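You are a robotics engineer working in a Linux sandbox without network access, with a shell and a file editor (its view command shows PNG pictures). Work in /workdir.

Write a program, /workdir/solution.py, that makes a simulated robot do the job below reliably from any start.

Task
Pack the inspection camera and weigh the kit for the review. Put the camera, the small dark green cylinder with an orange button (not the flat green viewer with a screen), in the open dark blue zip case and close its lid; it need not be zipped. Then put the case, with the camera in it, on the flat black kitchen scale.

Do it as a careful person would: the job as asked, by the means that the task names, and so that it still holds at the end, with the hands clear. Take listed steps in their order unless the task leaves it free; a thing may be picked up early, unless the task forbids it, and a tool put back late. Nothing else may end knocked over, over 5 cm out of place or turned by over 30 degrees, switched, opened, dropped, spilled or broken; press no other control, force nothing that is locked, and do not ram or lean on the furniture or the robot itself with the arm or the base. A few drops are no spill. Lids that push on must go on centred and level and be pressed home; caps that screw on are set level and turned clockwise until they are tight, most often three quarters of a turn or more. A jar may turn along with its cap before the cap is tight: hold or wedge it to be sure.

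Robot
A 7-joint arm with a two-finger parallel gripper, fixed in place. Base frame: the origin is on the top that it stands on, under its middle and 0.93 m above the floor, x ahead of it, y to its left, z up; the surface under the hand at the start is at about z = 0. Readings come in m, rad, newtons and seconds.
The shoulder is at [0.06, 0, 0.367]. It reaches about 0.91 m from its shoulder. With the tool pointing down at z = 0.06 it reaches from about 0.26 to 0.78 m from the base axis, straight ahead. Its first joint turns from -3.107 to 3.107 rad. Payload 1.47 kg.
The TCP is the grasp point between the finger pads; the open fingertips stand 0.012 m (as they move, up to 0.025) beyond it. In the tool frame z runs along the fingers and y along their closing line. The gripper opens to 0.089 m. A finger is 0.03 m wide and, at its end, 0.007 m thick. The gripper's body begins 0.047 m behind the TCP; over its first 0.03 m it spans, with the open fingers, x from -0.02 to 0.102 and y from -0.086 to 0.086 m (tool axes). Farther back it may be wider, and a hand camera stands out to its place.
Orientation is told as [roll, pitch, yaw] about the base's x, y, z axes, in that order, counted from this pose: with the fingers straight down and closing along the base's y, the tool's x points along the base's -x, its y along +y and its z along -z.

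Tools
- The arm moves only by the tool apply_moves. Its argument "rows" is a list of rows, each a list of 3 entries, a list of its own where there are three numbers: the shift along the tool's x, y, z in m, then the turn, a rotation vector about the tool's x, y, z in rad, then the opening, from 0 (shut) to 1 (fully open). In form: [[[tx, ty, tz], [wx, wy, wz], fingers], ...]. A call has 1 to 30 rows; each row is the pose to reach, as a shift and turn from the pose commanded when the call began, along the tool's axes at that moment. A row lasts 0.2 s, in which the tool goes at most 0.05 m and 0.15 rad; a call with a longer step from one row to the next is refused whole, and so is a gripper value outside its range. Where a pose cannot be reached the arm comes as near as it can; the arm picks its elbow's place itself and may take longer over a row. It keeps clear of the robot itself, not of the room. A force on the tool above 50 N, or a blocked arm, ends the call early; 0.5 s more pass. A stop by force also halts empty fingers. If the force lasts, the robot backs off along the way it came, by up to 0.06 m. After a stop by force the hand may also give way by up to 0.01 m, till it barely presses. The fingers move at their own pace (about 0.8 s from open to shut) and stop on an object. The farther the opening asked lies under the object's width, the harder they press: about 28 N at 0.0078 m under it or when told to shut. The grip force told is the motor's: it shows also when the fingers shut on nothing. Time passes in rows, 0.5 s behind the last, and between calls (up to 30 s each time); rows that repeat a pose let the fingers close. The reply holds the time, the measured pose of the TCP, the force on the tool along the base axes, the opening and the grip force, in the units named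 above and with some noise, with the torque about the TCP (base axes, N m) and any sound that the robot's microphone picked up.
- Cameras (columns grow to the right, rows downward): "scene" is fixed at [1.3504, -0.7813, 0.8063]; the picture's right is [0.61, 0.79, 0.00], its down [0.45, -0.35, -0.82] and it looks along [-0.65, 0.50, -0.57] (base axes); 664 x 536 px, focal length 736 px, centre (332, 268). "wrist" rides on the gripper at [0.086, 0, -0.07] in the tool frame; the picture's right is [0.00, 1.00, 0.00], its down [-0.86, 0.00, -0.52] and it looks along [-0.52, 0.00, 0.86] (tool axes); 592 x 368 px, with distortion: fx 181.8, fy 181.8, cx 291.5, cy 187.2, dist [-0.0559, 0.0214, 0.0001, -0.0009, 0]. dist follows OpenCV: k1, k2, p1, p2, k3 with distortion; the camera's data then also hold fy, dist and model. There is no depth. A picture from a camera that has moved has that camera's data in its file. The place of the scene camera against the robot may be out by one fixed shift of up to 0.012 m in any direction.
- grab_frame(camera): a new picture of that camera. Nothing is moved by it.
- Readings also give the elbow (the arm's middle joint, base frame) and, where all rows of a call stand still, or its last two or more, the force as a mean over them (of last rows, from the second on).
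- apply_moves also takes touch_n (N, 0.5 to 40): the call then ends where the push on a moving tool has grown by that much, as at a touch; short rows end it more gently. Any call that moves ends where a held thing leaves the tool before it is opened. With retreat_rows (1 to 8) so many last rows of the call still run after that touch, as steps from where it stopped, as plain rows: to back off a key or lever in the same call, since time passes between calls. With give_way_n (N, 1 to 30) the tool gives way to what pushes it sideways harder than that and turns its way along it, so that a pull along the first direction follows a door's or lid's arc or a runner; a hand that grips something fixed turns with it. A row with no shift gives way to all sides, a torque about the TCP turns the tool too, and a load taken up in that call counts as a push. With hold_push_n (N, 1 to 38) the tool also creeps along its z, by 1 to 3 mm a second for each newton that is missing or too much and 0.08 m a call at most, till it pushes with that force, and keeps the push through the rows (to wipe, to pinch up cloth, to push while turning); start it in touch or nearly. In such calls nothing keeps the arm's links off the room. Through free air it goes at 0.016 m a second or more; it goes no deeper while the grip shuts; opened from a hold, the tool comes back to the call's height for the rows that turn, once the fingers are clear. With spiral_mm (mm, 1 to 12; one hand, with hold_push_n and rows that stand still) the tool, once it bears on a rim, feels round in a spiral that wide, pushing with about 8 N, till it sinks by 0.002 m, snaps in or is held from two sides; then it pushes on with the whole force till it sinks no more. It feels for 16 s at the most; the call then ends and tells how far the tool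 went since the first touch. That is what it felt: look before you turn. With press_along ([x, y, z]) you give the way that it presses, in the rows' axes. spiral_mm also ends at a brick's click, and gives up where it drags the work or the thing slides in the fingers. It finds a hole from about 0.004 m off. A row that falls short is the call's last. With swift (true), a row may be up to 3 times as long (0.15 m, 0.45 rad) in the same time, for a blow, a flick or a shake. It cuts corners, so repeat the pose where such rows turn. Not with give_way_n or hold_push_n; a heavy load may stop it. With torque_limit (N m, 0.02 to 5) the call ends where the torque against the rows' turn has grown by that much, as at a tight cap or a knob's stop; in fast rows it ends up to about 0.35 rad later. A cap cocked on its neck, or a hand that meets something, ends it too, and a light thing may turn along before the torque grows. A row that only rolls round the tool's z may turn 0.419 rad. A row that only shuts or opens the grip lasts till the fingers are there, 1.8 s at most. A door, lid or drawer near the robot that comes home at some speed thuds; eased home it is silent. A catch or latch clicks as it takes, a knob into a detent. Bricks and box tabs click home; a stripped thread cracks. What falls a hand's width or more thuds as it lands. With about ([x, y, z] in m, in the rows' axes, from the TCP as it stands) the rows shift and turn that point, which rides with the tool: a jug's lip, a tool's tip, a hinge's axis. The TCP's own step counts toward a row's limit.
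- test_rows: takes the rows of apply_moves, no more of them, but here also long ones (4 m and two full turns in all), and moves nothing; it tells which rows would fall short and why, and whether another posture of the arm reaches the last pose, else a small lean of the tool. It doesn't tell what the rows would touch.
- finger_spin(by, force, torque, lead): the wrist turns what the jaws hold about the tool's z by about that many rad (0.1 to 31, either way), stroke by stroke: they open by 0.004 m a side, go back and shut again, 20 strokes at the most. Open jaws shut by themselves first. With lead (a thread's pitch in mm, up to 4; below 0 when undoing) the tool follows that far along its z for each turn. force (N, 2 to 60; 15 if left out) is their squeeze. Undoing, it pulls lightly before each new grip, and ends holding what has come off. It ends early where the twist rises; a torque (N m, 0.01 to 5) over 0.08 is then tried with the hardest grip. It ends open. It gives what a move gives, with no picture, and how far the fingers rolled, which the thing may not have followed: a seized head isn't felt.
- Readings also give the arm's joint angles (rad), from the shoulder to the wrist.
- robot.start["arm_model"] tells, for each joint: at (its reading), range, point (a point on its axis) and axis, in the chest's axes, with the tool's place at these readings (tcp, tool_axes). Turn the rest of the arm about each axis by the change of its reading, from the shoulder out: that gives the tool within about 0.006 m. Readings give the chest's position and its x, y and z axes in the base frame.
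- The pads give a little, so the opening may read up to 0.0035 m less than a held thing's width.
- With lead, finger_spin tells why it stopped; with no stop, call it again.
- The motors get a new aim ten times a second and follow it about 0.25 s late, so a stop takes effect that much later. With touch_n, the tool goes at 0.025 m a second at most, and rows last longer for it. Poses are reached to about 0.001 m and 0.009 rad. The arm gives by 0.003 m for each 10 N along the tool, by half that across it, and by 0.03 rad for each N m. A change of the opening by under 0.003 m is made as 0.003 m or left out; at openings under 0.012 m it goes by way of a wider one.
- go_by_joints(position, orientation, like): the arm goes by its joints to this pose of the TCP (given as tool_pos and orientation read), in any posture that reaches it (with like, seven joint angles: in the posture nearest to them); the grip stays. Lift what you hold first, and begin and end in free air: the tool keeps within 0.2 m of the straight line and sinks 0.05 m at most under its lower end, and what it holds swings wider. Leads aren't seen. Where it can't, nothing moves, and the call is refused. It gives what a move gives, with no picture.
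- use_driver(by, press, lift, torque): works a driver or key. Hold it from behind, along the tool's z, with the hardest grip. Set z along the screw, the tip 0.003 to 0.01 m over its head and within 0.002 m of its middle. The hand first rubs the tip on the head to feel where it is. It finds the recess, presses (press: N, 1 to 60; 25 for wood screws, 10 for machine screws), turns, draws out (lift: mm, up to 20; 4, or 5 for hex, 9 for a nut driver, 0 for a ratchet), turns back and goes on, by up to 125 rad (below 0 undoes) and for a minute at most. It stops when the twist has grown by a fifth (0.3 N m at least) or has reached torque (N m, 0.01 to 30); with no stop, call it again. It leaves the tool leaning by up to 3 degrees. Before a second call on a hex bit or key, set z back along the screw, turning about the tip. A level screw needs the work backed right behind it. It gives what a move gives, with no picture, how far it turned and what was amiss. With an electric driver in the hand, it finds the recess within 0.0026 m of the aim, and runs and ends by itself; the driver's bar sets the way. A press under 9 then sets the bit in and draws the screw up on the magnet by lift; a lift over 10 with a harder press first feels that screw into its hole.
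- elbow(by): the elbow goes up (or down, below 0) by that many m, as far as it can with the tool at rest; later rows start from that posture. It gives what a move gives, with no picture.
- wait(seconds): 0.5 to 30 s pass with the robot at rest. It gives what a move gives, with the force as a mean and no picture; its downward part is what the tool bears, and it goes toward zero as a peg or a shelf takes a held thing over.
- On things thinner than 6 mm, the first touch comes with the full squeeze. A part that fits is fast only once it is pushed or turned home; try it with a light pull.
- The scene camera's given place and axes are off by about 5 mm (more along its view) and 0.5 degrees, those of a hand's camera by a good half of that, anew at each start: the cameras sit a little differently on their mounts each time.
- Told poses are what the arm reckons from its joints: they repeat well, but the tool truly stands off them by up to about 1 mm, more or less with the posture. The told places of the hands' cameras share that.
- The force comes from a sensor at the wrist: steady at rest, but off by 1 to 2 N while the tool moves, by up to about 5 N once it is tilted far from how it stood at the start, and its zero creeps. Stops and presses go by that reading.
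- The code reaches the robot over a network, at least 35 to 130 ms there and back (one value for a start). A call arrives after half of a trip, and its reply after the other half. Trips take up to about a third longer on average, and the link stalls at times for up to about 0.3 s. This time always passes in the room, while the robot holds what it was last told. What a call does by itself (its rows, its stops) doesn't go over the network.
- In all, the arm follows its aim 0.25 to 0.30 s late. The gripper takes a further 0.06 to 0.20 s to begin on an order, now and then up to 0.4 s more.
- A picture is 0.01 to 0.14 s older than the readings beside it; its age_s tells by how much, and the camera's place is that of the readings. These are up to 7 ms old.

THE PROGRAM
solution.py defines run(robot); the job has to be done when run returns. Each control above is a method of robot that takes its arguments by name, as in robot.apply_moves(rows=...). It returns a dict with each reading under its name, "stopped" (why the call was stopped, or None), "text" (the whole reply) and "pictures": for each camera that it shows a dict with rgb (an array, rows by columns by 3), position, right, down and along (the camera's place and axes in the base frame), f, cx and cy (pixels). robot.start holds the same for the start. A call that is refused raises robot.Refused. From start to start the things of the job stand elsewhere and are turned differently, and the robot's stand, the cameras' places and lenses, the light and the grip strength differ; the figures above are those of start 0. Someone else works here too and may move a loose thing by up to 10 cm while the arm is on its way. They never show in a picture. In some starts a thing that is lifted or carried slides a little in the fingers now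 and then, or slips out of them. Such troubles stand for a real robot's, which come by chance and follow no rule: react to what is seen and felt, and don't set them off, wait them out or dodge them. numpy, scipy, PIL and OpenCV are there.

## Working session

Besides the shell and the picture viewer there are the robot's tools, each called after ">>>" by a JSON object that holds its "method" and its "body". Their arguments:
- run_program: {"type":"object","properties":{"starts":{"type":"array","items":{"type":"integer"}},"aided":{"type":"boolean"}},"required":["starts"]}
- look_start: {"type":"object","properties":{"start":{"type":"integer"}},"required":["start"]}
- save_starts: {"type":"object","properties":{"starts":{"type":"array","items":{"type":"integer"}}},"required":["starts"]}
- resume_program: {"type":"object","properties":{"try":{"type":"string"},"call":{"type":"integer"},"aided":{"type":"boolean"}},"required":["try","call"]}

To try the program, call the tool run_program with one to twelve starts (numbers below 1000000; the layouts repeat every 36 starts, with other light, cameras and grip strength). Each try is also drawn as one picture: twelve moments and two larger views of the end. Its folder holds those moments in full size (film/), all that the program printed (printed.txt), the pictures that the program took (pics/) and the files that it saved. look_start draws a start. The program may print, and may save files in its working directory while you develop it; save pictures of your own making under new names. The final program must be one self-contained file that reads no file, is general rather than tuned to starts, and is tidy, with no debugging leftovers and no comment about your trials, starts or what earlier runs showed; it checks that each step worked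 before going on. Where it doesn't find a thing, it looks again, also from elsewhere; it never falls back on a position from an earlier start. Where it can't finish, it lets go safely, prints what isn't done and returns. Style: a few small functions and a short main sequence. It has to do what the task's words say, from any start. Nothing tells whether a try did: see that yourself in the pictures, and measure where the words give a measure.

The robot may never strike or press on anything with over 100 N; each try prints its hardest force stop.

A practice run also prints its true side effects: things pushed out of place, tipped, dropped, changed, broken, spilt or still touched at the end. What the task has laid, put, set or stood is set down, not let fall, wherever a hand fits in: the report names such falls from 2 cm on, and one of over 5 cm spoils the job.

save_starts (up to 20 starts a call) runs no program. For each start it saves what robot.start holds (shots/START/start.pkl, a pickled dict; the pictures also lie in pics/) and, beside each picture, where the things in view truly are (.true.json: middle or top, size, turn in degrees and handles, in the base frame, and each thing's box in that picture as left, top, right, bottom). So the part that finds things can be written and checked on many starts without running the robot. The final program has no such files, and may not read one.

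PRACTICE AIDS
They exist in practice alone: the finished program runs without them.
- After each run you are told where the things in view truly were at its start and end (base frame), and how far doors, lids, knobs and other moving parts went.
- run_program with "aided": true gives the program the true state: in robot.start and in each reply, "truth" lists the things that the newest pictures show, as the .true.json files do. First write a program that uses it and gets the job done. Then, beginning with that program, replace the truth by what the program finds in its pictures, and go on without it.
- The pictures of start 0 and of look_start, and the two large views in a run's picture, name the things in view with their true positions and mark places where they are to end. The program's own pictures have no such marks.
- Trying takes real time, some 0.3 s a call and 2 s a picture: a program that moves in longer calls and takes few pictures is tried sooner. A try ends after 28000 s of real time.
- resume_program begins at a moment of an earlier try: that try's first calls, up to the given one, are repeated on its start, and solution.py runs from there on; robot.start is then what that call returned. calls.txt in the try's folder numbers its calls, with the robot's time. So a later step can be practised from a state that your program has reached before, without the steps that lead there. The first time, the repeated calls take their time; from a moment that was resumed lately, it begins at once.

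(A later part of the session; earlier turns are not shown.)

View /workdir/dev/chk.png

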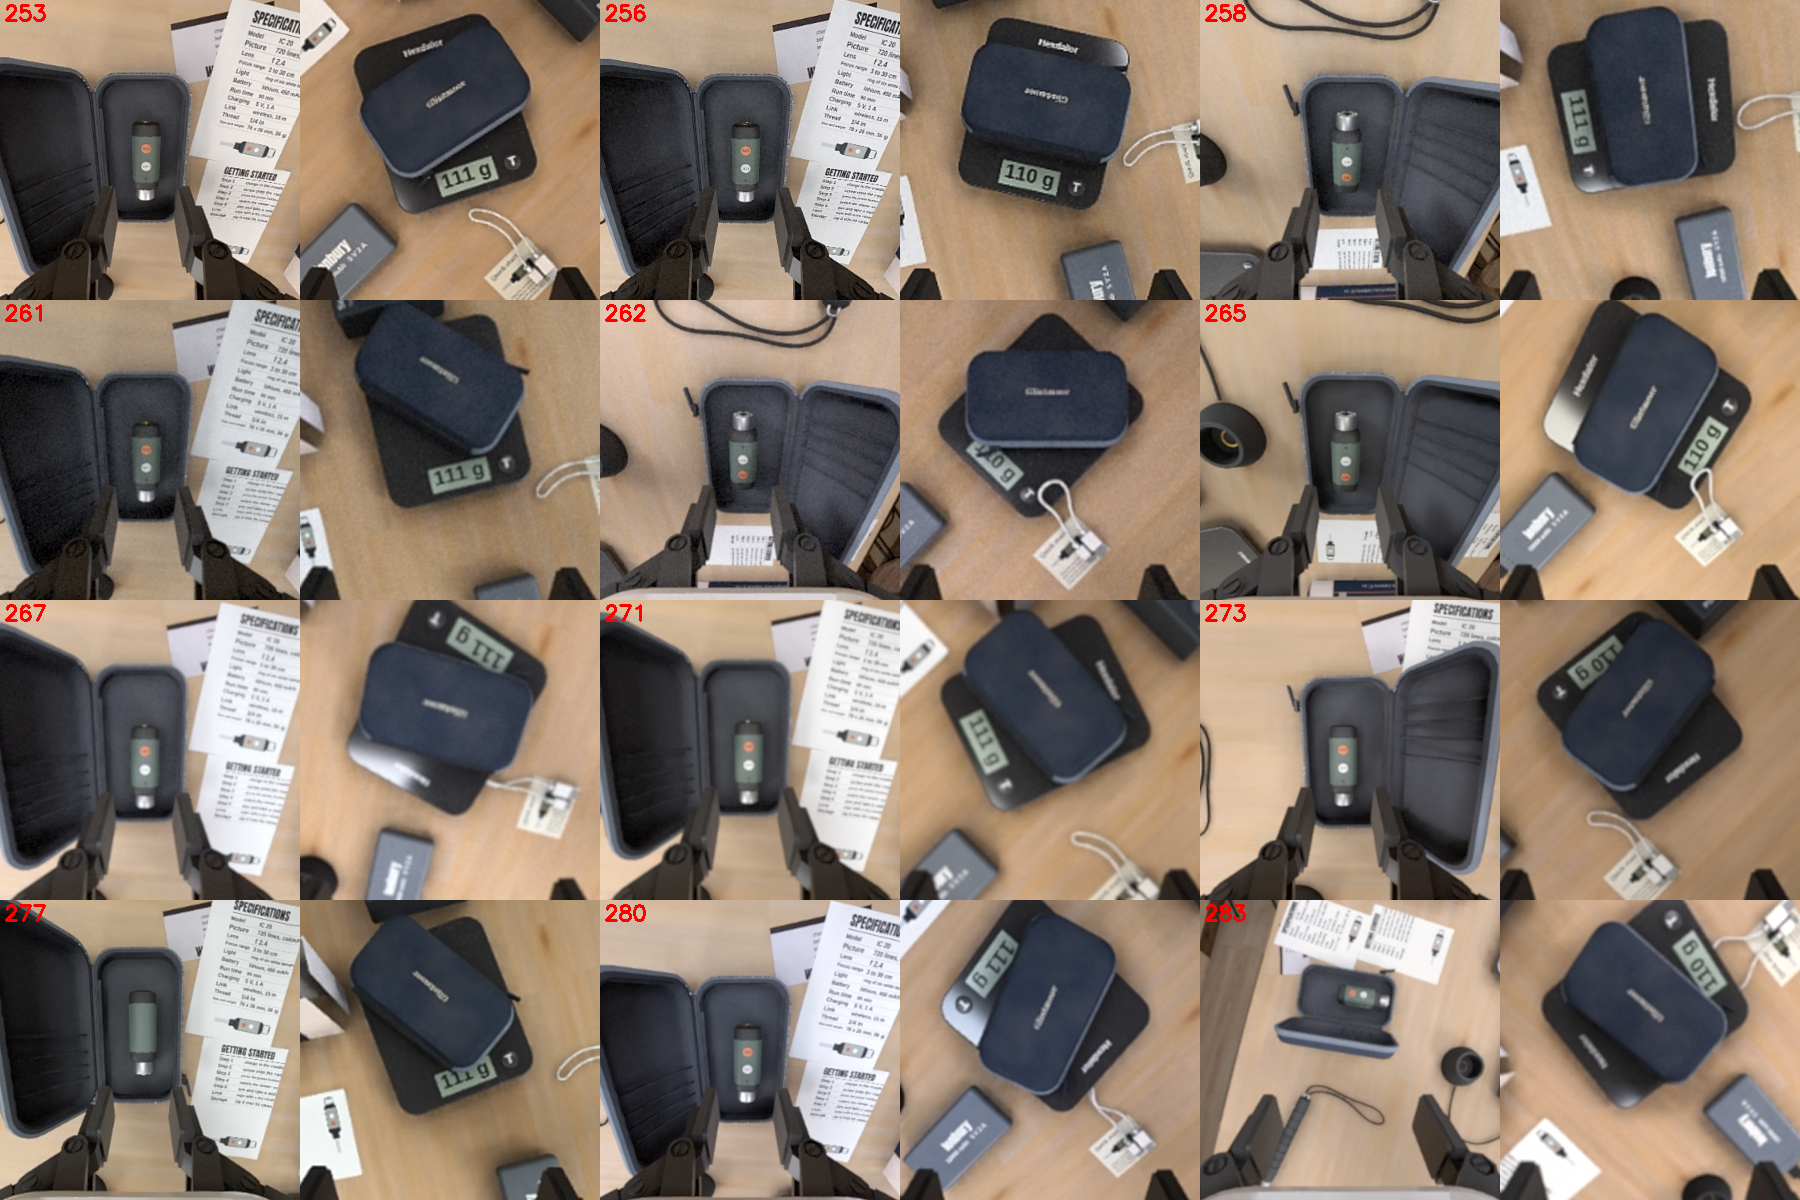

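View /workdir/runs/040_start273/film.png

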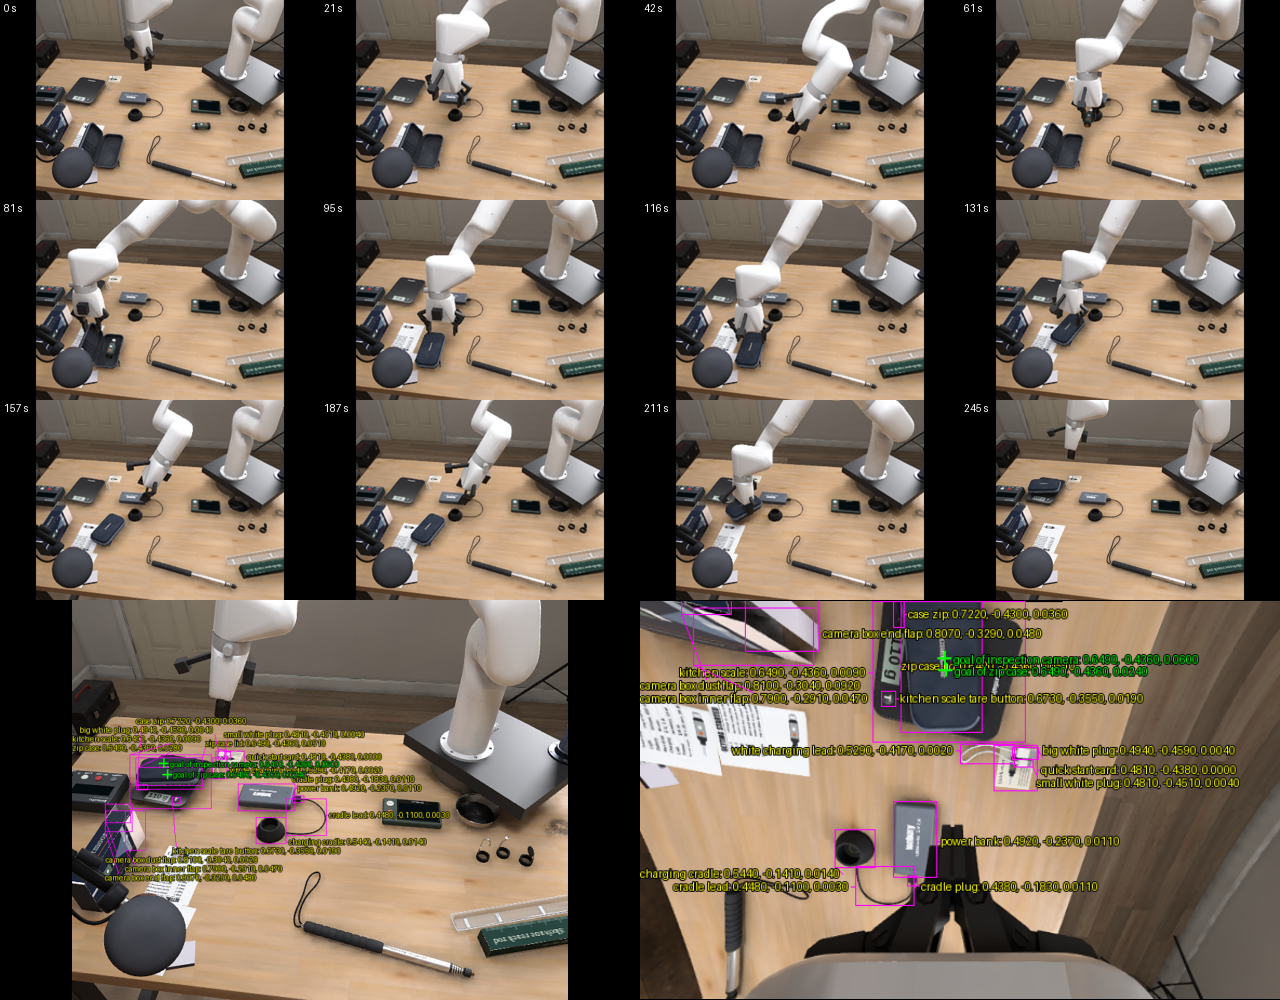

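View /workdir/runs/040_start277/film.png

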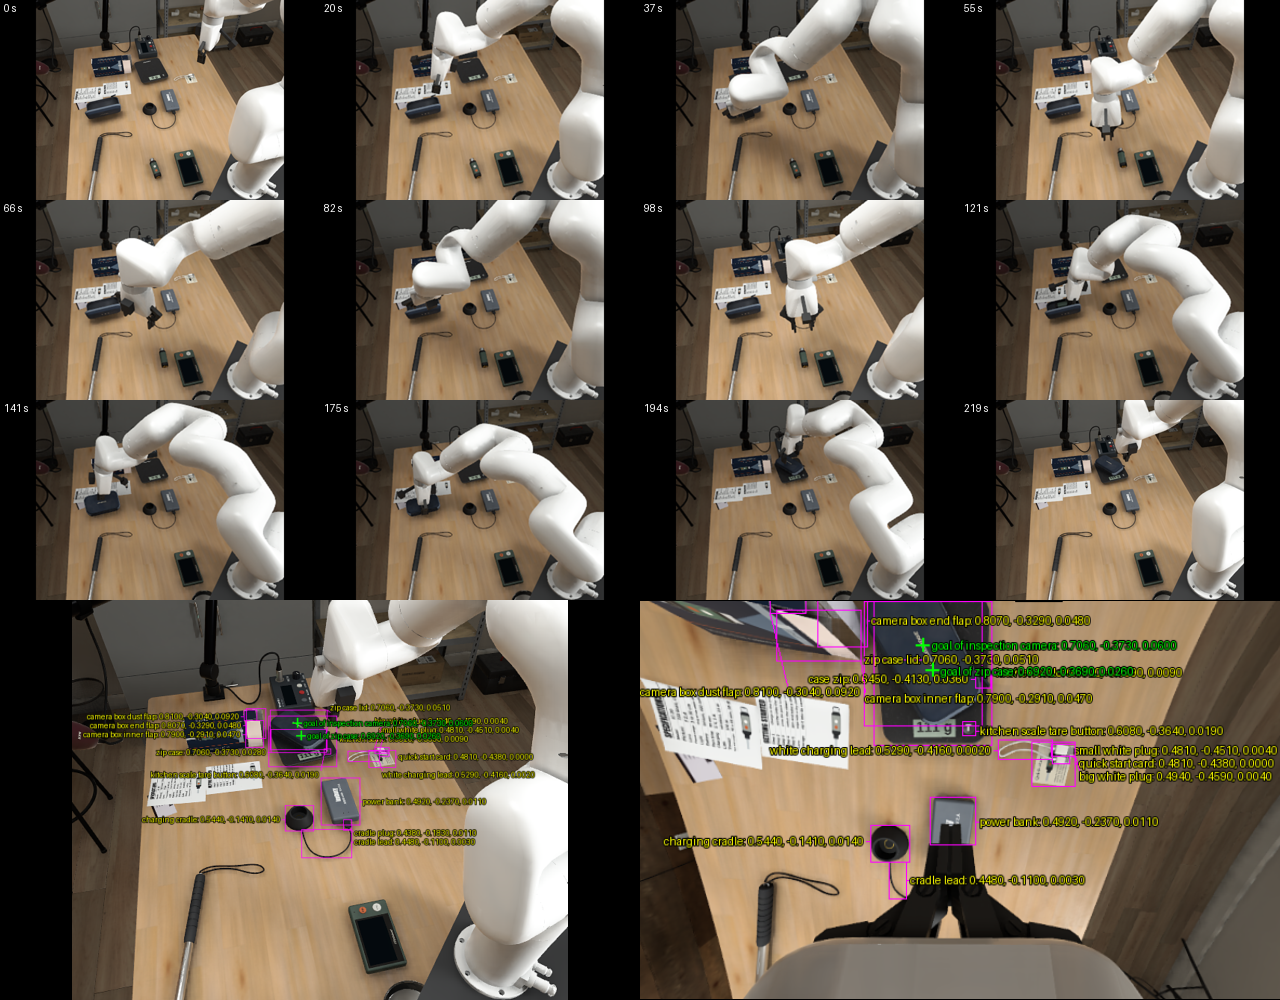

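View /workdir/runs/040_start283/film.png

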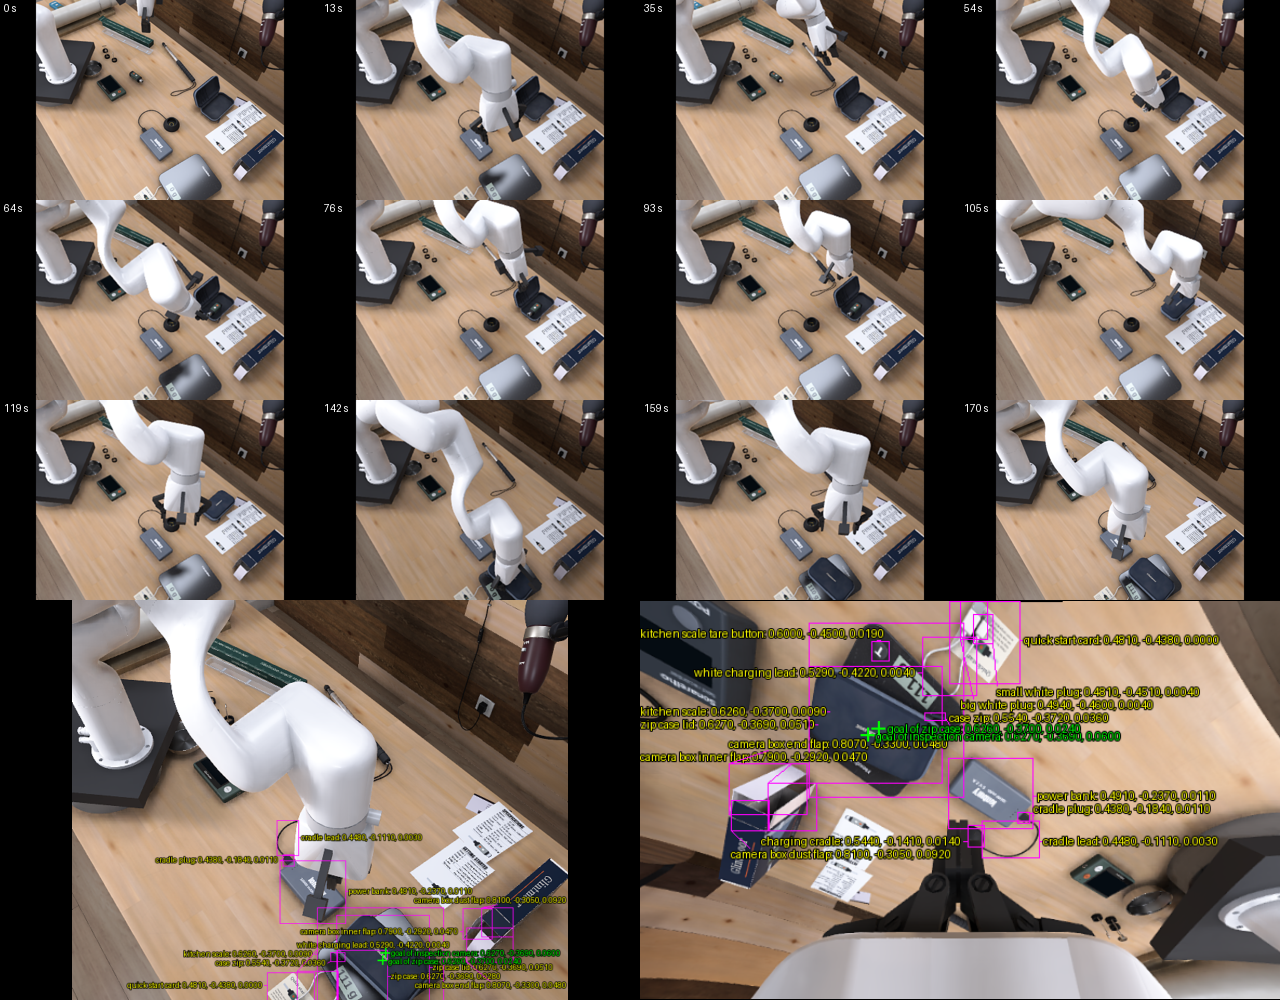

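```bash
cd /workdir && ls runs/040_start283 runs/040_start283/pics | head -80; echo; cut -c1-260 runs/040_start283/calls.txt | sed -n 1,70p
```

```text
runs/040_start283:
calls.txt
film
film.png
pics
printed.txt
solution.py

runs/040_start283/pics:
000_scene.json
000_scene.png
000_wrist.json
000_wrist.png
006_wrist.json
006_wrist.png
011_wrist.json
011_wrist.png
015_wrist.json
015_wrist.png
020_wrist.json
020_wrist.png
027_wrist.json
027_wrist.png
029_wrist.json
029_wrist.png
048_wrist.json
048_wrist.png
053_wrist.json
053_wrist.png
057_wrist.json
057_wrist.png
062_wrist.json
062_wrist.png
067_wrist.json
067_wrist.png
081_wrist.json
081_wrist.png
085_wrist.json
085_wrist.png
090_wrist.json
090_wrist.png
095_wrist.json
095_wrist.png
097_wrist.json
097_wrist.png
100_wrist.json
100_wrist.png
102_wrist.json
102_wrist.png
104_wrist.json
104_wrist.png
106_wrist.json
106_wrist.png
108_wrist.json
108_wrist.png
110_wrist.json
110_wrist.png
113_wrist.json
113_wrist.png
123_wrist.json
123_wrist.png
128_wrist.json
128_wrist.png

1 0.8 s apply_moves
2 1.7 s apply_moves
3 6.9 s go_by_joints
4 7.8 s apply_moves
5 7.9 s grab_frame
6 8.9 s apply_moves
7 11.4 s go_by_joints
8 13.1 s apply_moves
9 13.1 s grab_frame
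10 14.3 s apply_moves
11 16.8 s go_by_joints
12 17.8 s apply_moves
13 17.8 s grab_frame
14 18.8 s apply_moves
15 22.2 s go_by_joints
16 23.2 s apply_moves
17 23.2 s grab_frame
18 34.6 s apply_moves
19 35.6 s apply_moves
20 40.9 s go_by_joints
21 42.1 s apply_moves
22 42.1 s grab_frame
23 43.4 s apply_moves
24 43.4 s grab_frame
25 45.6 s apply_moves
26 47.7 s apply_moves
27 49.4 s apply_moves
28 50.4 s apply_moves
29 54.2 s apply_moves
30 55.1 s apply_moves
31 56.8 s apply_moves
32 57.7 s apply_moves
33 59.3 s apply_moves
34 60.2 s apply_moves
35 61.5 s apply_moves
36 63.1 s apply_moves
37 64.5 s go_by_joints
38 65.6 s apply_moves
39 65.7 s grab_frame
40 67.0 s apply_moves
41 69.9 s go_by_joints
42 70.8 s apply_moves
43 70.9 s grab_frame
44 71.8 s apply_moves
45 73.5 s go_by_joints
46 74.5 s apply_moves
47 74.5 s grab_frame
48 75.5 s apply_moves
49 78.9 s go_by_joints
50 79.9 s apply_moves
51 79.9 s grab_frame
52 87.4 s apply_moves
53 89.6 s go_by_joints
54 90.7 s apply_moves
55 90.8 s grab_frame
56 92.6 s apply_moves
57 99.6 s apply_moves
58 101.0 s apply_moves
59 103.9 s apply_moves
60 104.9 s apply_moves
61 106.5 s apply_moves
62 108.2 s apply_moves
63 109.7 s go_by_joints
64 110.9 s apply_moves
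65 110.9 s grab_frame
66 112.1 s apply_moves
67 113.6 s go_by_joints
68 114.8 s apply_moves
69 114.8 s grab_frame
70 119.1 s apply_moves
```

```bash
cd /workdir && wc -l solution.py && grep -n "^def \|^class " solution.py && sed -n '/^def pack_camera/,$p' solution.py | head -260
```

```text
1004 solution.py
36:class Trouble(Exception):
42:def shift(x=0.0, y=0.0, z=0.0):
48:def turn(axis, angle):
54:def aim(yaw, pitch=0.0, roll=0.0):
59:def apply(pose, points):
63:def apply_each(frames, points):
67:def frames_of(places, z):
75:def rotvec(pose):
79:def difference(start, end):
84:def apart(start, end):
90:def in_steps(start, poses, length, angle):
101:def raised(pose, height):
105:def drawn_in(pose, height, farthest=0.62):
112:def patch(half_x, half_y, x=0.0, y=0.0, z=0.0, count=5):
117:def lid_frame(angle):
121:def slant(angle=0.0):
125:def tipped(angles):
131:def outside_case(points):
139:def tip_length(opening):
143:def hand_balls(pose, opening):
157:def gap_to_lid(lid, pose, opening):
163:def overhang(poses, opening):
169:class Arm:
313:def ramp(value, low, high):
317:class View:
385:def share(views, cue, frames, points, unseen=0.3):
391:def climb(score, guess, units, reach):
405:def finger_outline(grow):
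413:def mount_error(views):
426:def sag(first, later, case):
441:def slab(half, corner, profile, count=48):
455:def barrel(half_length, corner, sides, count):
470:def open_case_model(views, frames, places, blur):
480:def shut_case_model(views, frames, places, blur):
485:def tipped_case_model(views, frames, places, blur):
489:def scale_model(views, frames, places, blur):
495:def facing(view, frames):
504:def sleeve_model(views, frames, places, blur):
513:def camera_model(views, frames, places, blur):
518:def propped_model(views, frames, places, blur):
536:class Fit:
556:def rate(views, kind, places, z, blur):
564:def search(views, kind, near=(0, 0), radius=0.88, z=0.0, angles=((),)):
589:def best_of(fits):
595:def plan_look(arm, spot):
606:def plan_pick(arm, camera, case, pitch):
620:def plan_fingers(camera, blocked):
636:def plan_drop(arm, case, pitch=None, aside=(0, 0, 0)):
649:def on_lid(case, angle, lean, along, opening):
660:def plan_push(arm, case):
677:def beyond_plate(frame):
682:def spots_on_scale(scale):
701:def plan_grip(arm, case, scale):
717:def ground(case, scale, frames):
728:def plan_carry(arm, case, scale, goal, grip):
744:def plan_press(arm, case):
757:class Job:
992:def run(robot):
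```

```bash
cd /workdir && sed -n 1,35p solution.py && sed -n 755,1004p solution.py
```

```text
"""Packs the inspection camera in its zip case, closes the lid and puts the case on the kitchen scale.

Things are found with the hand camera, by fitting their outlines and colours to its pictures.
Lengths are in metres, angles in radians, poses are 4 x 4 matrices in the base frame.
"""
import copy
import itertools
from collections import namedtuple
from contextlib import suppress

import cv2
import numpy as np
from scipy.spatial.transform import Rotation

DEG = np.pi / 180
X, Y, Z = np.eye(3)
FULL_OPEN = 0.0888
CAMERA_RADIUS = 0.013
CASE_HALF = np.array([0.0415, 0.074])  # the case's x runs from its hinge to its front
CASE_CORNER = 0.024
CASE_TOP = 0.04
SHELL = 0.019  # depth of the tray and of the lid
TRAY_FLOOR = 0.005
HINGE = np.array([-0.0426, 0.0, 0.02])
LID_OPEN = 115 * DEG
SCALE_HALF = np.array([0.075, 0.09])
SCALE_TOP = 0.018
SCALE_BUTTON = (0.049, -0.068, SCALE_TOP)
SCALE_DISPLAY = (0.0, -0.065, SCALE_TOP)
CARRY_HEIGHT = 0.04  # of the case's bottom: over the scale and small things, yet no way to fall
WOOD = np.array([0.85, 0.67, 0.49], np.float32)
FIRST_LOOKS = [(0.4, 0.1), (0.62, -0.38), (0.72, 0.0)]
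MORE_LOOKS = [(0.4, -0.5), (0.4, -0.2), (0.65, -0.2), (0.58, 0.22), (0.35, 0.35)]


# The job

class Job:
    def __init__(self, robot):
        self.robot, self.arm, self.mount = robot, Arm(robot), None
        self.fits = {}  # the newest fit of each thing, by its name
        self.spots = dict(zip(("camera", "scale", "case"), FIRST_LOOKS))  # where to look for them first
        self.blocked = []  # spots where the fingers met something beside the camera
        self.in_hand = None  # the name of the thing that was last taken up
        self.packed = self.pushed = self.shut = self.weighed = False

    def snap(self):
        picture = self.robot.grab_frame(camera="wrist")["pictures"]["wrist"]
        return picture, self.arm.pose, self.arm.now["opening"], self.arm.held

    def look(self):
        return [View(*self.snap(), self.mount)]

    def look_at(self, spots):
        self.arm.jaws(FULL_OPEN)
        shots = []
        for spot in spots:
            self.arm.travel(plan_look(self.arm, spot))
            shots.append(self.snap())
        if self.mount is None:
            self.mount = mount_error([View(*shot) for shot in shots])
        return [View(*shot, self.mount) for shot in shots]

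    def note(self, fit):
        """Keeps a fit; a thing that looks the same from both ends keeps the heading that it had."""
        old = self.fits.get(fit.kind.name)
        if old and fit.kind.symmetric:
            fit.place[2] += np.pi * np.round((old.place[2] - fit.place[2]) / np.pi)
        self.fits[fit.kind.name], self.spots[fit.kind.name] = fit, fit.place[:2]
        return fit

    def find_case(self, views, scale, *circle):
        """The case: open or, once the lid has been pushed, shut; on the table, on the scale or tipped on its edge."""
        if not self.pushed:
            return search(views, OPEN_CASE, *circle, angles=[(LID_OPEN,)])
        shut = best_of([search(views, SHUT_CASE, *circle), search(views, SHUT_CASE, scale.place, 0.08, SCALE_TOP)])
        if shut and self.on_scale(shut, scale):
            return shut
        if shut and beyond_plate(np.linalg.inv(scale.frame) @ shut.frame).min() < 0.005:
            return best_of([shut, Fit(views, TIPPED_CASE, np.r_[shut.place, 0, 0], 0.0, 0.012)])
        opened = search(views, OPEN_CASE, *circle, angles=[(LID_OPEN,), (LID_OPEN / 2,)])
        ajar = opened and opened.place[3] > 15 * DEG and opened.contrast > (shut.contrast + 0.02 if shut else 0.8)
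        return opened if ajar else shut

    def in_tray(self, views, case):
        """The camera, if it seems to lie down in the open tray, clear of its rim."""
        fit = search(views, SLEEVE, case.place, 0.07, case.z + TRAY_FLOOR)
        ends = fit and apply(np.linalg.inv(case.frame) @ fit.frame, [0.02 * X, -0.02 * X])
        return fit if fit and outside_case(ends).max() < -0.008 else None

    def find_camera(self, views, case):
        """The camera: in the tray, on the table or fallen onto the tray's rim."""
        lying = self.in_tray(views, case) or search(views, CAMERA)
        if lying and lying.score > 0.7:
            return lying
        return best_of([lying, search(views, PROPPED, case.place, 0.1, SHELL - 0.003, [(20 * DEG,)])])

    def on_scale(self, case, scale):
        offset = (np.linalg.inv(scale.frame) @ case.frame)[:2, 3]
        return case.z > 0 and np.all(np.abs(offset) < 0.035)

    def survey(self):
        """Finds the things anew, further afield if need be, and sees how far the job has got."""
        names = ("scale", "case", "case") if self.packed else ("camera", "scale", "case", "case")
        views = []
        for spots in ([self.spots[name] for name in names], MORE_LOOKS):
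            views += self.look_at(spots)
            scale = search(views, SCALE)
            case = scale and self.find_case(views, scale)
            if not case:
                continue
            scale, case = self.note(scale), self.note(case)
            self.shut = case.kind is not OPEN_CASE
            self.weighed = self.shut and self.on_scale(case, scale)
            if self.shut:
                return
            camera = self.find_camera(views, case)
            self.packed = bool(camera) and self.note(camera).kind is SLEEVE
            self.pushed = self.pushed and self.packed
            if camera:
                return
        raise Trouble("the camera, the case or the scale is not to be seen")

    def still_there(self, name, views):
        """Checks a thing's place in new pictures. If it is not there, searches round about."""
        old = self.fits[name]
        fit = Fit(views, old.kind, old.place, old.z, 0.008, angle_free=False)
        if fit.contrast > 0.6 and fit.colour > 0.25 and fit.seen > 0.12 and apart(old.frame, fit.frame) < 0.015:
            if fit.sure:
                self.note(fit)
            return True
        fit = search(views, old.kind, old.place, 0.14, old.z, [tuple(old.place[3:])])
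        if not fit:
            raise Trouble(f"the {name} is no longer where it was")
        self.note(fit)
        return False

    def approach(self, name, plan):
        """Goes to the first pose of a plan, until the thing is seen to have stayed put. Returns the plan."""
        for _ in range(3):
            before = self.fits[name].frame
            poses, *rest = plan()
            self.arm.travel(poses[0])
            if self.still_there(name, self.look()):
                return [self.fits[name].frame @ np.linalg.inv(before) @ pose for pose in poses], *rest
        raise Trouble(f"the {name} keeps moving")

    def pick_camera(self):
        """Returns the grip's pitch and how far it lies from the camera's middle (tool axes)."""
        arm = self.arm
        _, pitch = plan_drop(arm, self.fits["case"])
        arm.jaws(0.048)
        poses, pitch = self.approach("camera", lambda: plan_pick(arm, self.fits["camera"], self.fits["case"], pitch))
        camera = self.fits["camera"]
        aside = plan_fingers(camera, self.blocked)
        hover, close, grasp = shift(*aside) @ poses
        arm.move(hover, close)
        if not self.still_there("camera", self.look()):
            raise Trouble("the camera has moved")
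        if arm.move(grasp, step=0.005, touch=4) and apart(arm.pose, grasp) > 0.005:
            self.blocked.append(camera.frame[:3, 3] + aside)
            raise Trouble("something is in the way of the fingers")
        self.in_hand = "camera"
        arm.take(camera.frame @ shift(z=CAMERA_RADIUS), (0.048, 0.015, 0.015), 2 * CAMERA_RADIUS)
        arm.move(close, hover, step=0.02)
        droop = 0.034 * abs(slant(*camera.place[3:])[2, 0])
        return pitch, (aside + droop * Z) @ grasp[:3, :3] * (1, 0, 1)

    def round_the_lid(self, hover):
        """From behind, goes to the tray by its nearer end, so that the camera is not carried over the lid."""
        arm, case, gate = self.arm, self.fits["case"].frame, raised(hover, 0.135)
        x, y, _ = apply(np.linalg.inv(case), arm.pose[:3, 3])
        gate[:2, 3] = apply(case, (-0.02, np.copysign(0.13, y), 0))[:2]
        if x < HINGE[0] and not overhang([gate], 0.03) and arm.reaches([drawn_in(gate, 0.135), gate, hover]):
            arm.travel(gate)
            arm.move(raised(hover, 0.135), hover)

    def pack(self):
        arm, grip = self.arm, self.pick_camera()
        self.round_the_lid(plan_drop(arm, self.fits["case"], *grip)[0][0])
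        (hover, drop), _ = self.approach("case", lambda: plan_drop(arm, self.fits["case"], *grip))
        arm.move(hover)
        if not arm.lower(drop):
            raise Trouble("the camera did not go into the tray")
        arm.let_go()
        views = self.look()
        self.packed = self.still_there("case", views) and bool(self.in_tray(views, self.fits["case"]))
        if not self.packed:
            raise Trouble("the camera is not to be seen in the tray")

    def close_lid(self):
        arm = self.arm
        poses, opening = self.approach("case", lambda: plan_push(arm, self.fits["case"]))
        arm.jaws(opening)
        self.pushed = True
        blocked = arm.move(*poses[:-1], step=0.006, touch=8)
        home = not blocked and arm.move(poses[-1], shift(z=-0.01) @ poses[-1], step=0.0015, touch=4)
        height = arm.pose[2, 3] - poses[-1][2, 3]
        arm.move(shift(z=0.05) @ arm.pose)
        if not home or height > 0.005:
            raise Trouble("the lid did not come home")

    def check_case(self):
        """Looks at the scale and the shut case from above."""
        views = self.look_at([self.spots["case"], self.spots["scale"]])
        scale = search(views, SCALE, self.spots["scale"], 0.15)
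        case = scale and self.find_case(views, scale, self.spots["case"], 0.15)
        if not case or case.kind is OPEN_CASE:
            raise Trouble("the shut case or the scale is not to be seen")
        self.shut, self.weighed = True, self.on_scale(self.note(case), self.note(scale))

    def grip_case(self, hover, grasp):
        arm, middle = self.arm, self.fits["case"].frame @ shift(z=CASE_TOP / 2)
        for side in (0, 0.003, -0.003):
            arm.move(hover @ shift(y=side, z=0.015))
            if not arm.move(grasp @ shift(y=side), step=0.004, touch=4) or arm.pose[2, 3] < grasp[2, 3] + 0.004:
                self.in_hand = "case"
                return arm.take(middle, (0.044, 0.075, 0.021), 2 * CASE_HALF[0])
        raise Trouble("the fingers do not go round the case")

    def weigh(self):
        """Carries the case leg by leg, watching it: with only the lid in the fingers, the tray would swing open."""
        arm, scale = self.arm, self.fits["scale"]
        (hover, grasp, *_), goal = self.approach("case", lambda: plan_grip(arm, self.fits["case"], scale))
        case = self.fits["case"]
        legs, rests = plan_carry(arm, case, scale, goal, np.linalg.inv(case.frame) @ grasp)
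        self.grip_case(hover, grasp)
        first, = self.look()
        for leg, rest in zip(legs, rests):
            arm.move(leg, step=0.03)
            view, = self.look()
            if np.nansum(view.sample("wood", scale.frame[None], patch(0.058, 0.073, z=SCALE_TOP, count=9))) > 8:
                raise Trouble("the scale has moved")
            if rest is not None:
                arm.trail = [rest, leg]
            if sag(first, view, case.frame) > 0.005:
                raise Trouble("the case is sliding in the fingers")
        if not arm.lower(rests[-1]):
            raise Trouble("the scale is not under the case")
        arm.let_go()
        self.spots["case"] = goal[:2, 3]

    def press_lid(self):
        """A light press sees the lid home; its height shows that the shut case stands on the scale."""
        arm, (hover, on) = self.arm, plan_press(self.arm, self.fits["case"])
        arm.jaws(0)
        arm.travel(hover)
        home = arm.lower(on) and abs(arm.pose[2, 3] - on[2, 3]) < 0.006
        arm.move(raised(hover, 0.135), drawn_in(hover, 0.22))
        if not home:
            raise Trouble("the lid is not at the height of a shut case on the scale")

    def work(self):
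        self.survey()
        if not self.packed:
            self.pack()
        if not self.shut:
            self.close_lid()
            self.check_case()
        if not self.weighed:
            self.weigh()
            self.check_case()
        if not self.weighed:
            raise Trouble("the case does not stand on the scale")
        self.press_lid()

    def recover(self):
        self.arm.back_off()
        if self.in_hand:
            self.spots[self.in_hand], self.in_hand = self.arm.pose[:2, 3], None


def run(robot):
    job = Job(robot)
    for _ in range(12):
        try:
            job.work()
            print("The camera is in the shut case, and the case is on the scale.")
            return
        except (Trouble, robot.Refused) as trouble:
            print(f"Trouble: {trouble}.")
            job.recover()
    steps = {"the camera is not in the case": job.packed, "the lid is not shut": job.shut,
             "the case is not on the scale": False}
    print("Not done:", "; ".join(words for words, done in steps.items() if not done))
```

```bash
cd /workdir && sed -n 165,312p solution.py && sed -n 593,755p solution.py
```

```text
    centres, radii = (np.concatenate(part) for part in zip(*(hand_balls(pose, opening) for pose in poses)))
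    return max(0.0, np.max(np.minimum(np.hypot(*centres[:, :2].T) - 0.77, centres[:, 2] - 0.19) + radii))


class Arm:
    def __init__(self, robot):
        self.robot, self.now, self.grip = robot, robot.start, 1.0
        self.held = None  # corners of the thing in the fingers, in the tool frame
        self.trail = []  # its way from the last place where it can be put down
        model, chest = robot.start["arm_model"], np.array(robot.start["chest position"])
        self.at = np.array(model["at"])
        self.limits = np.array(model["range"]) + (0.15, -0.15)
        self.limits[3] = 0.7, model["range"][3][1] - 0.04  # the elbow: never straight, but it may fold far
        self.points, self.axes = np.array(model["point"]) + chest, np.array(model["axis"])
        self.home = shift(*(model["tcp"] + chest))
        self.home[:3, :3] = np.array(model["tool_axes"]).T

    @property
    def pose(self):
        pose = shift(*self.now["tool_pos"])
        pose[:3, :3] = Rotation.from_euler("xyz", self.now["orientation"]).as_matrix()
        return pose @ aim(0)

    def forward(self, joints):
        """The tool's pose and the Jacobian."""
        chain, points, axes = np.eye(4), [], []
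        for point, axis, angle in zip(self.points, self.axes, joints - self.at):
            points.append(apply(chain, point))
            axes.append(chain[:3, :3] @ axis)
            chain = chain @ shift(*point) @ turn(axis, angle) @ shift(*-point)
        pose = chain @ self.home
        return pose, np.hstack([np.cross(axes, pose[:3, 3] - points), axes]).T

    def inverse(self, pose, seed=None):
        """Joint angles with the elbow up and well inside their limits, or None."""
        if seed is None:
            bearing = np.arctan2(pose[1, 3], pose[0, 3] - self.points[0, 0])
            spin = (bearing - np.arctan2(pose[1, 1], pose[0, 1]) + 2.5 * np.pi) % (2 * np.pi) - np.pi
            seed = [bearing, 0.6, 0, 1.7, 0, 0.9, spin]
        joints = np.array(seed, float)
        for _ in range(30):
            reached, jacobian = self.forward(joints)
            error = np.concatenate(difference(reached, pose))
            if np.linalg.norm(error) < 1e-3:
                return joints if np.all((joints > self.limits[:, 0]) & (joints < self.limits[:, 1])) else None
            jacobian[:, 2] *= 0.2
            step = jacobian.T @ np.linalg.solve(jacobian @ jacobian.T + 1e-4 * np.eye(6), error)
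            step[2] *= 0.2
            joints += step * min(1, 0.5 / np.abs(step).max())
        return None

    def reaches(self, poses):
        joints = None
        for pose in [poses[0]] + in_steps(poses[0], poses[1:], 0.2, 0.7):
            joints = self.inverse(pose, joints)
            if joints is None:
                return False
        return True

    def cheapest(self, options):
        """Of options (cost, poses, ...), the cheapest that the arm can go to and follow, without its cost."""
        for _, poses, *rest in sorted(options, key=lambda option: option[0]):
            if self.reaches([drawn_in(poses[0], 0.2), *poses]):
                return poses, *rest
        raise Trouble("the place is out of reach")

    def move(self, *poses, step=0.04, touch=None):
        """Goes straight from pose to pose. Tells whether a touch of `touch` newtons ended the move."""
        path = in_steps(self.pose, poses, step, 0.11)
        stops = {"touch_n": touch} if touch else {}
        for first in range(0, len(path), 30):
            steps = np.linalg.inv(self.pose) @ np.array(path[first:first + 30])
            rows = [[pose[:3, 3].tolist(), rotvec(pose).tolist(), self.grip] for pose in steps]
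            self.now = self.robot.apply_moves(rows=rows, **stops)
            stopped = self.now["stopped"] or ""
            empty = "left the tool" in stopped or self.now["opening"] < self.grip * FULL_OPEN + 0.002
            if self.held is not None and empty:
                self.held = None
                raise Trouble("the thing slipped out of the fingers")
            if stopped and touch:
                return True
            if stopped:
                raise Trouble("the arm was stopped")
        if apart(self.pose, poses[-1]) > 0.01:
            raise Trouble("the arm fell short")
        if self.held is not None:
            self.trail += poses
        return False

    def jaws(self, opening):
        self.grip = float(np.clip(opening / FULL_OPEN, 0, 1))
        self.now = self.robot.apply_moves(rows=[[[0, 0, 0], [0, 0, 0], self.grip]])

    def take(self, frame, half, width):
        """Grips a thing that fills a box about this frame: fully, yet so that emptied fingers can't snap shut."""
        self.jaws(width - 0.009)
        if abs(self.now["opening"] - width) > 0.005:
            self.jaws(self.now["opening"] + 0.02)
            raise Trouble("the fingers did not get hold of the thing")
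        self.held = apply(np.linalg.inv(self.pose) @ frame, list(itertools.product(*((-h, h) for h in half))))
        self.trail = [self.pose]

    def lower(self, pose):
        """Lowers the held thing till it bears on something; tells whether that was where the pose says."""
        touched = self.move(shift(z=-0.008) @ pose, step=0.004, touch=3.5)
        return touched and self.pose[2, 3] < pose[2, 3] + 0.016

    def let_go(self):
        self.held = None
        self.jaws(self.now["opening"] + 0.014)
        self.move(self.pose @ shift(z=-0.04), step=0.01)
        self.move(self.pose @ shift(z=-0.03))

    def back_off(self):
        """Puts a held thing down where its trail begins, or else where it is, and draws the hand back."""
        with suppress(Trouble, self.robot.Refused):
            if self.held is not None and self.trail[1:]:
                self.move(*self.trail[:0:-1], step=0.025)
        with suppress(Trouble, self.robot.Refused):
            if self.held is not None:
                self.lower(shift(z=self.trail[0][2, 3] - self.pose[2, 3] - SCALE_TOP) @ self.pose)
        with suppress(Trouble, self.robot.Refused):
            self.let_go()

    def travel(self, pose):
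        """Goes to a pose over the things on the table; a held thing is kept level and low."""
        here = self.pose
        if apart(here, pose) < 0.03:
            return self.move(pose)
        height = 0.2 if self.held is None else 0.135
        start, end = drawn_in(here, height), drawn_in(pose, height)
        joints = self.inverse(end)
        if joints is None:
            raise Trouble("the place is out of reach")
        self.move(raised(here, 0.135), start)
        if self.held is None:
            angles = Rotation.from_matrix((end @ aim(0))[:3, :3]).as_euler("xyz")
            self.now = self.robot.go_by_joints(position=end[:3, 3].tolist(), orientation=angles.tolist(),
                                               like=joints.tolist())
        else:
            middle = self.forward((joints + self.now["joint angles"]) / 2)[0]
            middle[:3, 3] = (start[:3, 3] + end[:3, 3]) / 2
            self.move(middle, end)
        return self.move(raised(pose, 0.135), pose)


# Pictures

# Plans: each weighs ways of holding the hand and takes the best that the arm can reach

def plan_look(arm, spot):
    """A pose that shows a spot from above and from another side than the present one."""
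    here, options = arm.pose, []
    for yaw, pitch in itertools.product(range(0, 360, 30), (0, 15, 30)):
        pose = shift(*spot[:2], 0.02) @ aim(yaw * DEG, pitch * DEG) @ shift(-0.04, 0, -0.22)
        baseline = np.linalg.norm((apply(pose, (0.086, 0, -0.07)) - apply(here, (0.086, 0, -0.07)))[:2])
        cost = 3 * apart(here, pose) + pitch / 60 + 200 * overhang([pose], FULL_OPEN) + 30 * max(0, 0.1 - baseline)
        options.append((cost, [pose]))
    return arm.cheapest(options)[0][0]


def plan_pick(arm, camera, case, pitch):
    """A low grip round the camera's middle, clear of the lid."""
    options, lid = [], case.frame @ lid_frame(case.place[3])
    for yaw, lean, roll in itertools.product((0, 180), (0, 10, 20, 30, 40), (0, -10, 10)):
        pose = (camera.frame @ shift(z=CAMERA_RADIUS) @ aim(yaw * DEG, lean * DEG, roll * DEG)
                @ shift(z=-0.0145 - lean * 0.0002 - abs(roll) * 0.0004))
        poses = [drawn_in(pose @ shift(z=-0.08), 0, np.inf), pose @ shift(z=-0.035), pose]
        gap = min(gap_to_lid(lid, p, 0.048) for p in poses)
        cost = abs(lean - pitch) + 3 * abs(roll) + pose[:2, 2] @ pose[:2, 3] + 200 * overhang(poses, 0.048)
        if gap > 0:
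            options.append((cost + 3000 * max(0, 0.008 - gap), poses, lean))
    return arm.cheapest(options)


def plan_fingers(camera, blocked):
    """How far to shift the grip so that the fingers meet bare table, and miss the buttons if these face sideways."""
    places = np.array(list(itertools.product(np.arange(-3, 4) * 0.01, np.arange(-6, 7) * 0.0015, [0])))
    lying = camera.frame @ slant(*camera.place[3:])
    frames = lying @ frames_of(places, 0)
    tips = np.vstack([patch(0.02, 0.008, y=y, count=12) for y in (-0.031, 0.031)])
    costs = (30 * share(camera.views, "clutter", frames, tips) - 15 * share(camera.views, "wood", frames, tips)
             + (places[:, 0] / 0.03) ** 2 + (places[:, 1] / 0.012) ** 2)
    top = patch(0.022, 0.002, z=2 * CAMERA_RADIUS, count=20)
    if not any(np.any(view.sample("wood", lying[None], top) > 0.8) for view in camera.views):  # no orange
        costs += 3 * (np.abs(places[:, 0]) < 0.025) + share(camera.views, "wood", frames, top * 0.5)
    for spot in blocked:
        costs += 3 * (np.linalg.norm(frames[:, :3, 3] - spot, axis=1) < 0.008)
    return frames[np.argmin(costs), :3, 3] - lying[:3, 3]


def plan_drop(arm, case, pitch=None, aside=(0, 0, 0)):
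    """Lays the camera along the tray, clear of the lid; it stays level if the pitch is that of the pick."""
    options, lid = [], case.frame @ lid_frame(case.place[3])
    for yaw, lean, roll, along in itertools.product((90, -90), (0, 10, 20), (0, -10, 10), (0, -0.012, 0.012)):
        pose = (case.frame @ shift(0.003, along, TRAY_FLOOR + CAMERA_RADIUS)
                @ aim(yaw * DEG, lean * DEG, roll * DEG) @ shift(z=-0.016) @ shift(*aside))
        poses = [pose @ shift(z=-0.08), pose]
        gap = min(gap_to_lid(lid, p, 0.04) for p in poses)
        cost = (lean / 10 if pitch is None else abs(lean - pitch) / 2) + abs(roll) / 4 + abs(along) * 100
        options.append((cost + 200 * overhang(poses, 0.04) + 500 * max(0, 0.008 - gap), poses, lean))
    return arm.cheapest(options)


def on_lid(case, angle, lean, along, opening):
    """The pose in which the hindmost fingertip just touches the outside of the lid at this angle."""
    lid, pose = case @ lid_frame(angle), case @ lean
    tip = np.array([0, -np.sign(lean[0, 1]) * opening / 2, tip_length(opening)])
    spot = [np.interp(angle / DEG, [0, 60, 115], [0.008, 0.018, 0.026]), along, SHELL]
    pose[:3, 3] = apply(lid, spot) - pose[:3, :3] @ tip
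    for _ in range(8):
        pose[:3, 3] += lid[:3, 2] * max(0, -gap_to_lid(lid, pose, opening))
    return pose


def plan_push(arm, case):
    """Comes down behind the lid and follows its arc until it is shut."""
    options, frame = [], case.frame
    near = -np.sign(frame[:2, 1] @ frame[:2, 3])
    for opening, forward, sideways, spin, along in itertools.product(
            (0, FULL_OPEN), (0, 6, 12), (0, 15, 30, 45), (90, 270), (0, 0.03)):
        lean = turn(Y, forward * DEG) @ turn(X, -near * sideways * DEG) @ aim(spin * DEG)
        arc = [on_lid(frame, angle, lean, near * along, opening) for angle in np.linspace(case.place[3], 0, 9)]
        behind = shift(*(0.012 * (frame @ lid_frame(case.place[3]))[:3, 2])) @ arc[0]
        poses = [shift(z=0.045) @ behind, behind, *arc]
        centres, radii = hand_balls(arc[-1], opening)
        low = min(centres[:5, 2] - radii[:5])
        cost = forward / 3 + sideways / 15 + along * 60 + opening * 5 + (overhang(poses, opening) / 0.015) ** 2
        options.append((cost + 30 * max(0, 0.1 - low) + 300 * max(0, 0.05 - low), poses, opening))
    return arm.cheapest(options)


def beyond_plate(frame):
    """How far the points of the case's outline lie outside the scale, for the case's frame on the scale."""
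    return np.max(np.abs(apply(frame, TRAY_RINGS(0))[..., :2]) - SCALE_HALF, axis=-1)


def spots_on_scale(scale):
    """Frames for the case, with costs: near the middle, within the plate, off the button, the display and any lead."""
    yaws = np.arange(0, 360, 15) * DEG
    places = np.array(list(itertools.product(np.arange(-3, 4) * 0.007, np.arange(-2, 4) * 0.007, yaws)))
    local = frames_of(places, SCALE_TOP)
    back = np.linalg.inv(local)
    plate = patch(0.072, 0.087, z=SCALE_TOP, count=80)
    plate = plate[(np.abs(plate[:, 0]) > 0.033) | (np.abs(plate[:, 1]) < 0.05)]  # without display and lettering
    white = np.nan_to_num([view.sample("white line", scale.frame[None], plate)[0] for view in scale.views]).mean(axis=0)
    lead = (outside_case(apply_each(back, plate[white > 0.2])) < 0.005) @ white[white > 0.2]
    button = outside_case(apply_each(back, SCALE_BUTTON))[:, 0]
    display = np.mean(outside_case(apply_each(back, patch(0.026, 0.012, *SCALE_DISPLAY))) < 0, axis=1)
    beyond = np.array([beyond_plate(frame).max() for frame in local])
    costs = ((places[:, 0] ** 2 + places[:, 1] ** 2) / 0.02 ** 2 + 4 * display + 0.2 * np.maximum(0, lead - 5)
             + 2000 * np.maximum(0, 0.022 - button) + 250 * np.maximum(0, beyond - 0.003))
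    best = [k for yaw in yaws for k in sorted(np.flatnonzero(places[:, 2] == yaw), key=costs.item)[:4]]
    return [(costs[k], scale.frame @ local[k]) for k in best]


def plan_grip(arm, case, scale):
    """A grip across the shut case, right down beside the tray, and a spot on the scale that it can reach."""
    options, spots = [], spots_on_scale(scale)
    for yaw, pitch, along in itertools.product((90, -90), (0, 10, 20, 30, 40), (0, -0.015, 0.015)):
        grip = shift(0, along, 0.002 + 0.015 * np.sin(pitch * DEG)) @ aim(yaw * DEG, pitch * DEG) @ shift(z=-0.014)
        poses = [case.frame @ grip @ shift(z=-0.064), case.frame @ grip]
        if not arm.reaches(poses):
            continue
        cost = (pitch / 15) ** 2 + abs(along) * 200 + 200 * overhang(poses, FULL_OPEN)
        for extra, goal in spots:
            spin = abs(difference(case.frame, goal)[1][2])
            placing = [shift(z=CARRY_HEIGHT) @ goal @ grip, goal @ grip]
            options.append((cost + extra + 0.5 * spin, poses + placing, goal))
    return arm.cheapest(options)


def ground(case, scale, frames):
    """For each frame of the case: the shares of its footprint that hold clutter, anything but wood, and the scale."""
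    footprint = patch(*(CASE_HALF + 0.01), count=20)
    own, plate = (apply_each(np.linalg.inv(fit.frame) @ frames, footprint) for fit in (case, scale))
    on_scale = np.all(np.abs(plate[..., :2]) < SCALE_HALF + 0.008, axis=-1)
    table = (outside_case(own) > 0.015) & ~on_scale
    clutter, wood = ([view.sample(cue, frames, footprint) for view in scale.views] for cue in ("clutter", "wood"))
    clutter, wood = np.nan_to_num(clutter, nan=1).min(axis=0), np.nan_to_num(wood).max(axis=0)
    return np.mean([clutter * table, (1 - wood) * table, on_scale], axis=2)


def plan_carry(arm, case, scale, goal, grip):
    """Short legs over the barest part of the table. For each: the pose aloft, and that set down if there is room."""
    way, spin = difference(case.frame, goal)
    parts = np.linspace(0, 1, int(apart(case.frame, goal) / 0.06) + 2)
    options = []
    for bow in np.arange(-2, 5) * 0.02:
        points = (case.place[:2] + np.outer(parts, way[:2])) * (1 - bow * np.sin(np.pi * parts))[:, None]
        frames = frames_of(np.c_[points, case.place[2] + parts * spin[2]], 0)
        clutter, covered, plate = ground(case, scale, frames)
        rests = [frame @ grip if taken < 0.012 else None for frame, taken in zip(frames, clutter + plate)]
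        rests[0], rests[-1] = case.frame @ grip, goal @ grip
        cost = np.mean(20 * clutter + covered) + abs(bow - 0.04)
        options.append((cost, list(shift(z=CARRY_HEIGHT) @ frames @ grip), rests))
    return arm.cheapest(options)


def plan_press(arm, case):
    """The shut fingers over the middle of the lid, and on it."""
    options = []
    for yaw, pitch in itertools.product(range(0, 360, 30), (0, 15, 30)):
        top = case.frame @ shift(z=CASE_TOP + 0.015 * np.sin(pitch * DEG))
        pose = top @ aim(yaw * DEG, pitch * DEG) @ shift(z=-tip_length(0))
        cost = pitch / 15 + 5 * apart(arm.pose, pose) + 200 * overhang([pose], 0)
        options.append((cost, [shift(z=0.02) @ pose, pose]))
    return arm.cheapest(options)[0]


# The job
```

```bash
cd /workdir && for d in runs/039_* runs/040_*; do cmp -s solution.py $d/solution.py || echo "differs: $d"; done; ls -d runs/039_* runs/040_* | wc -l; grep -n "open(\|truth\|pickle\|imwrite\|imread\|np.load\|np.save" solution.py; python3 -m py_compile solution.py && echo compiles; cat runs/039_*/printed.txt runs/040_*/printed.txt | sort | uniq -c; ls runs | tail -3
```

```text
24
compiles
     24 The camera is in the shut case, and the case is on the scale.
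      2 Trouble: the camera has moved.
      1 Trouble: the camera is no longer where it was.
      4 Trouble: the case is sliding in the fingers.
      4 Trouble: the thing slipped out of the fingers.
040_start277
040_start280
040_start283
```

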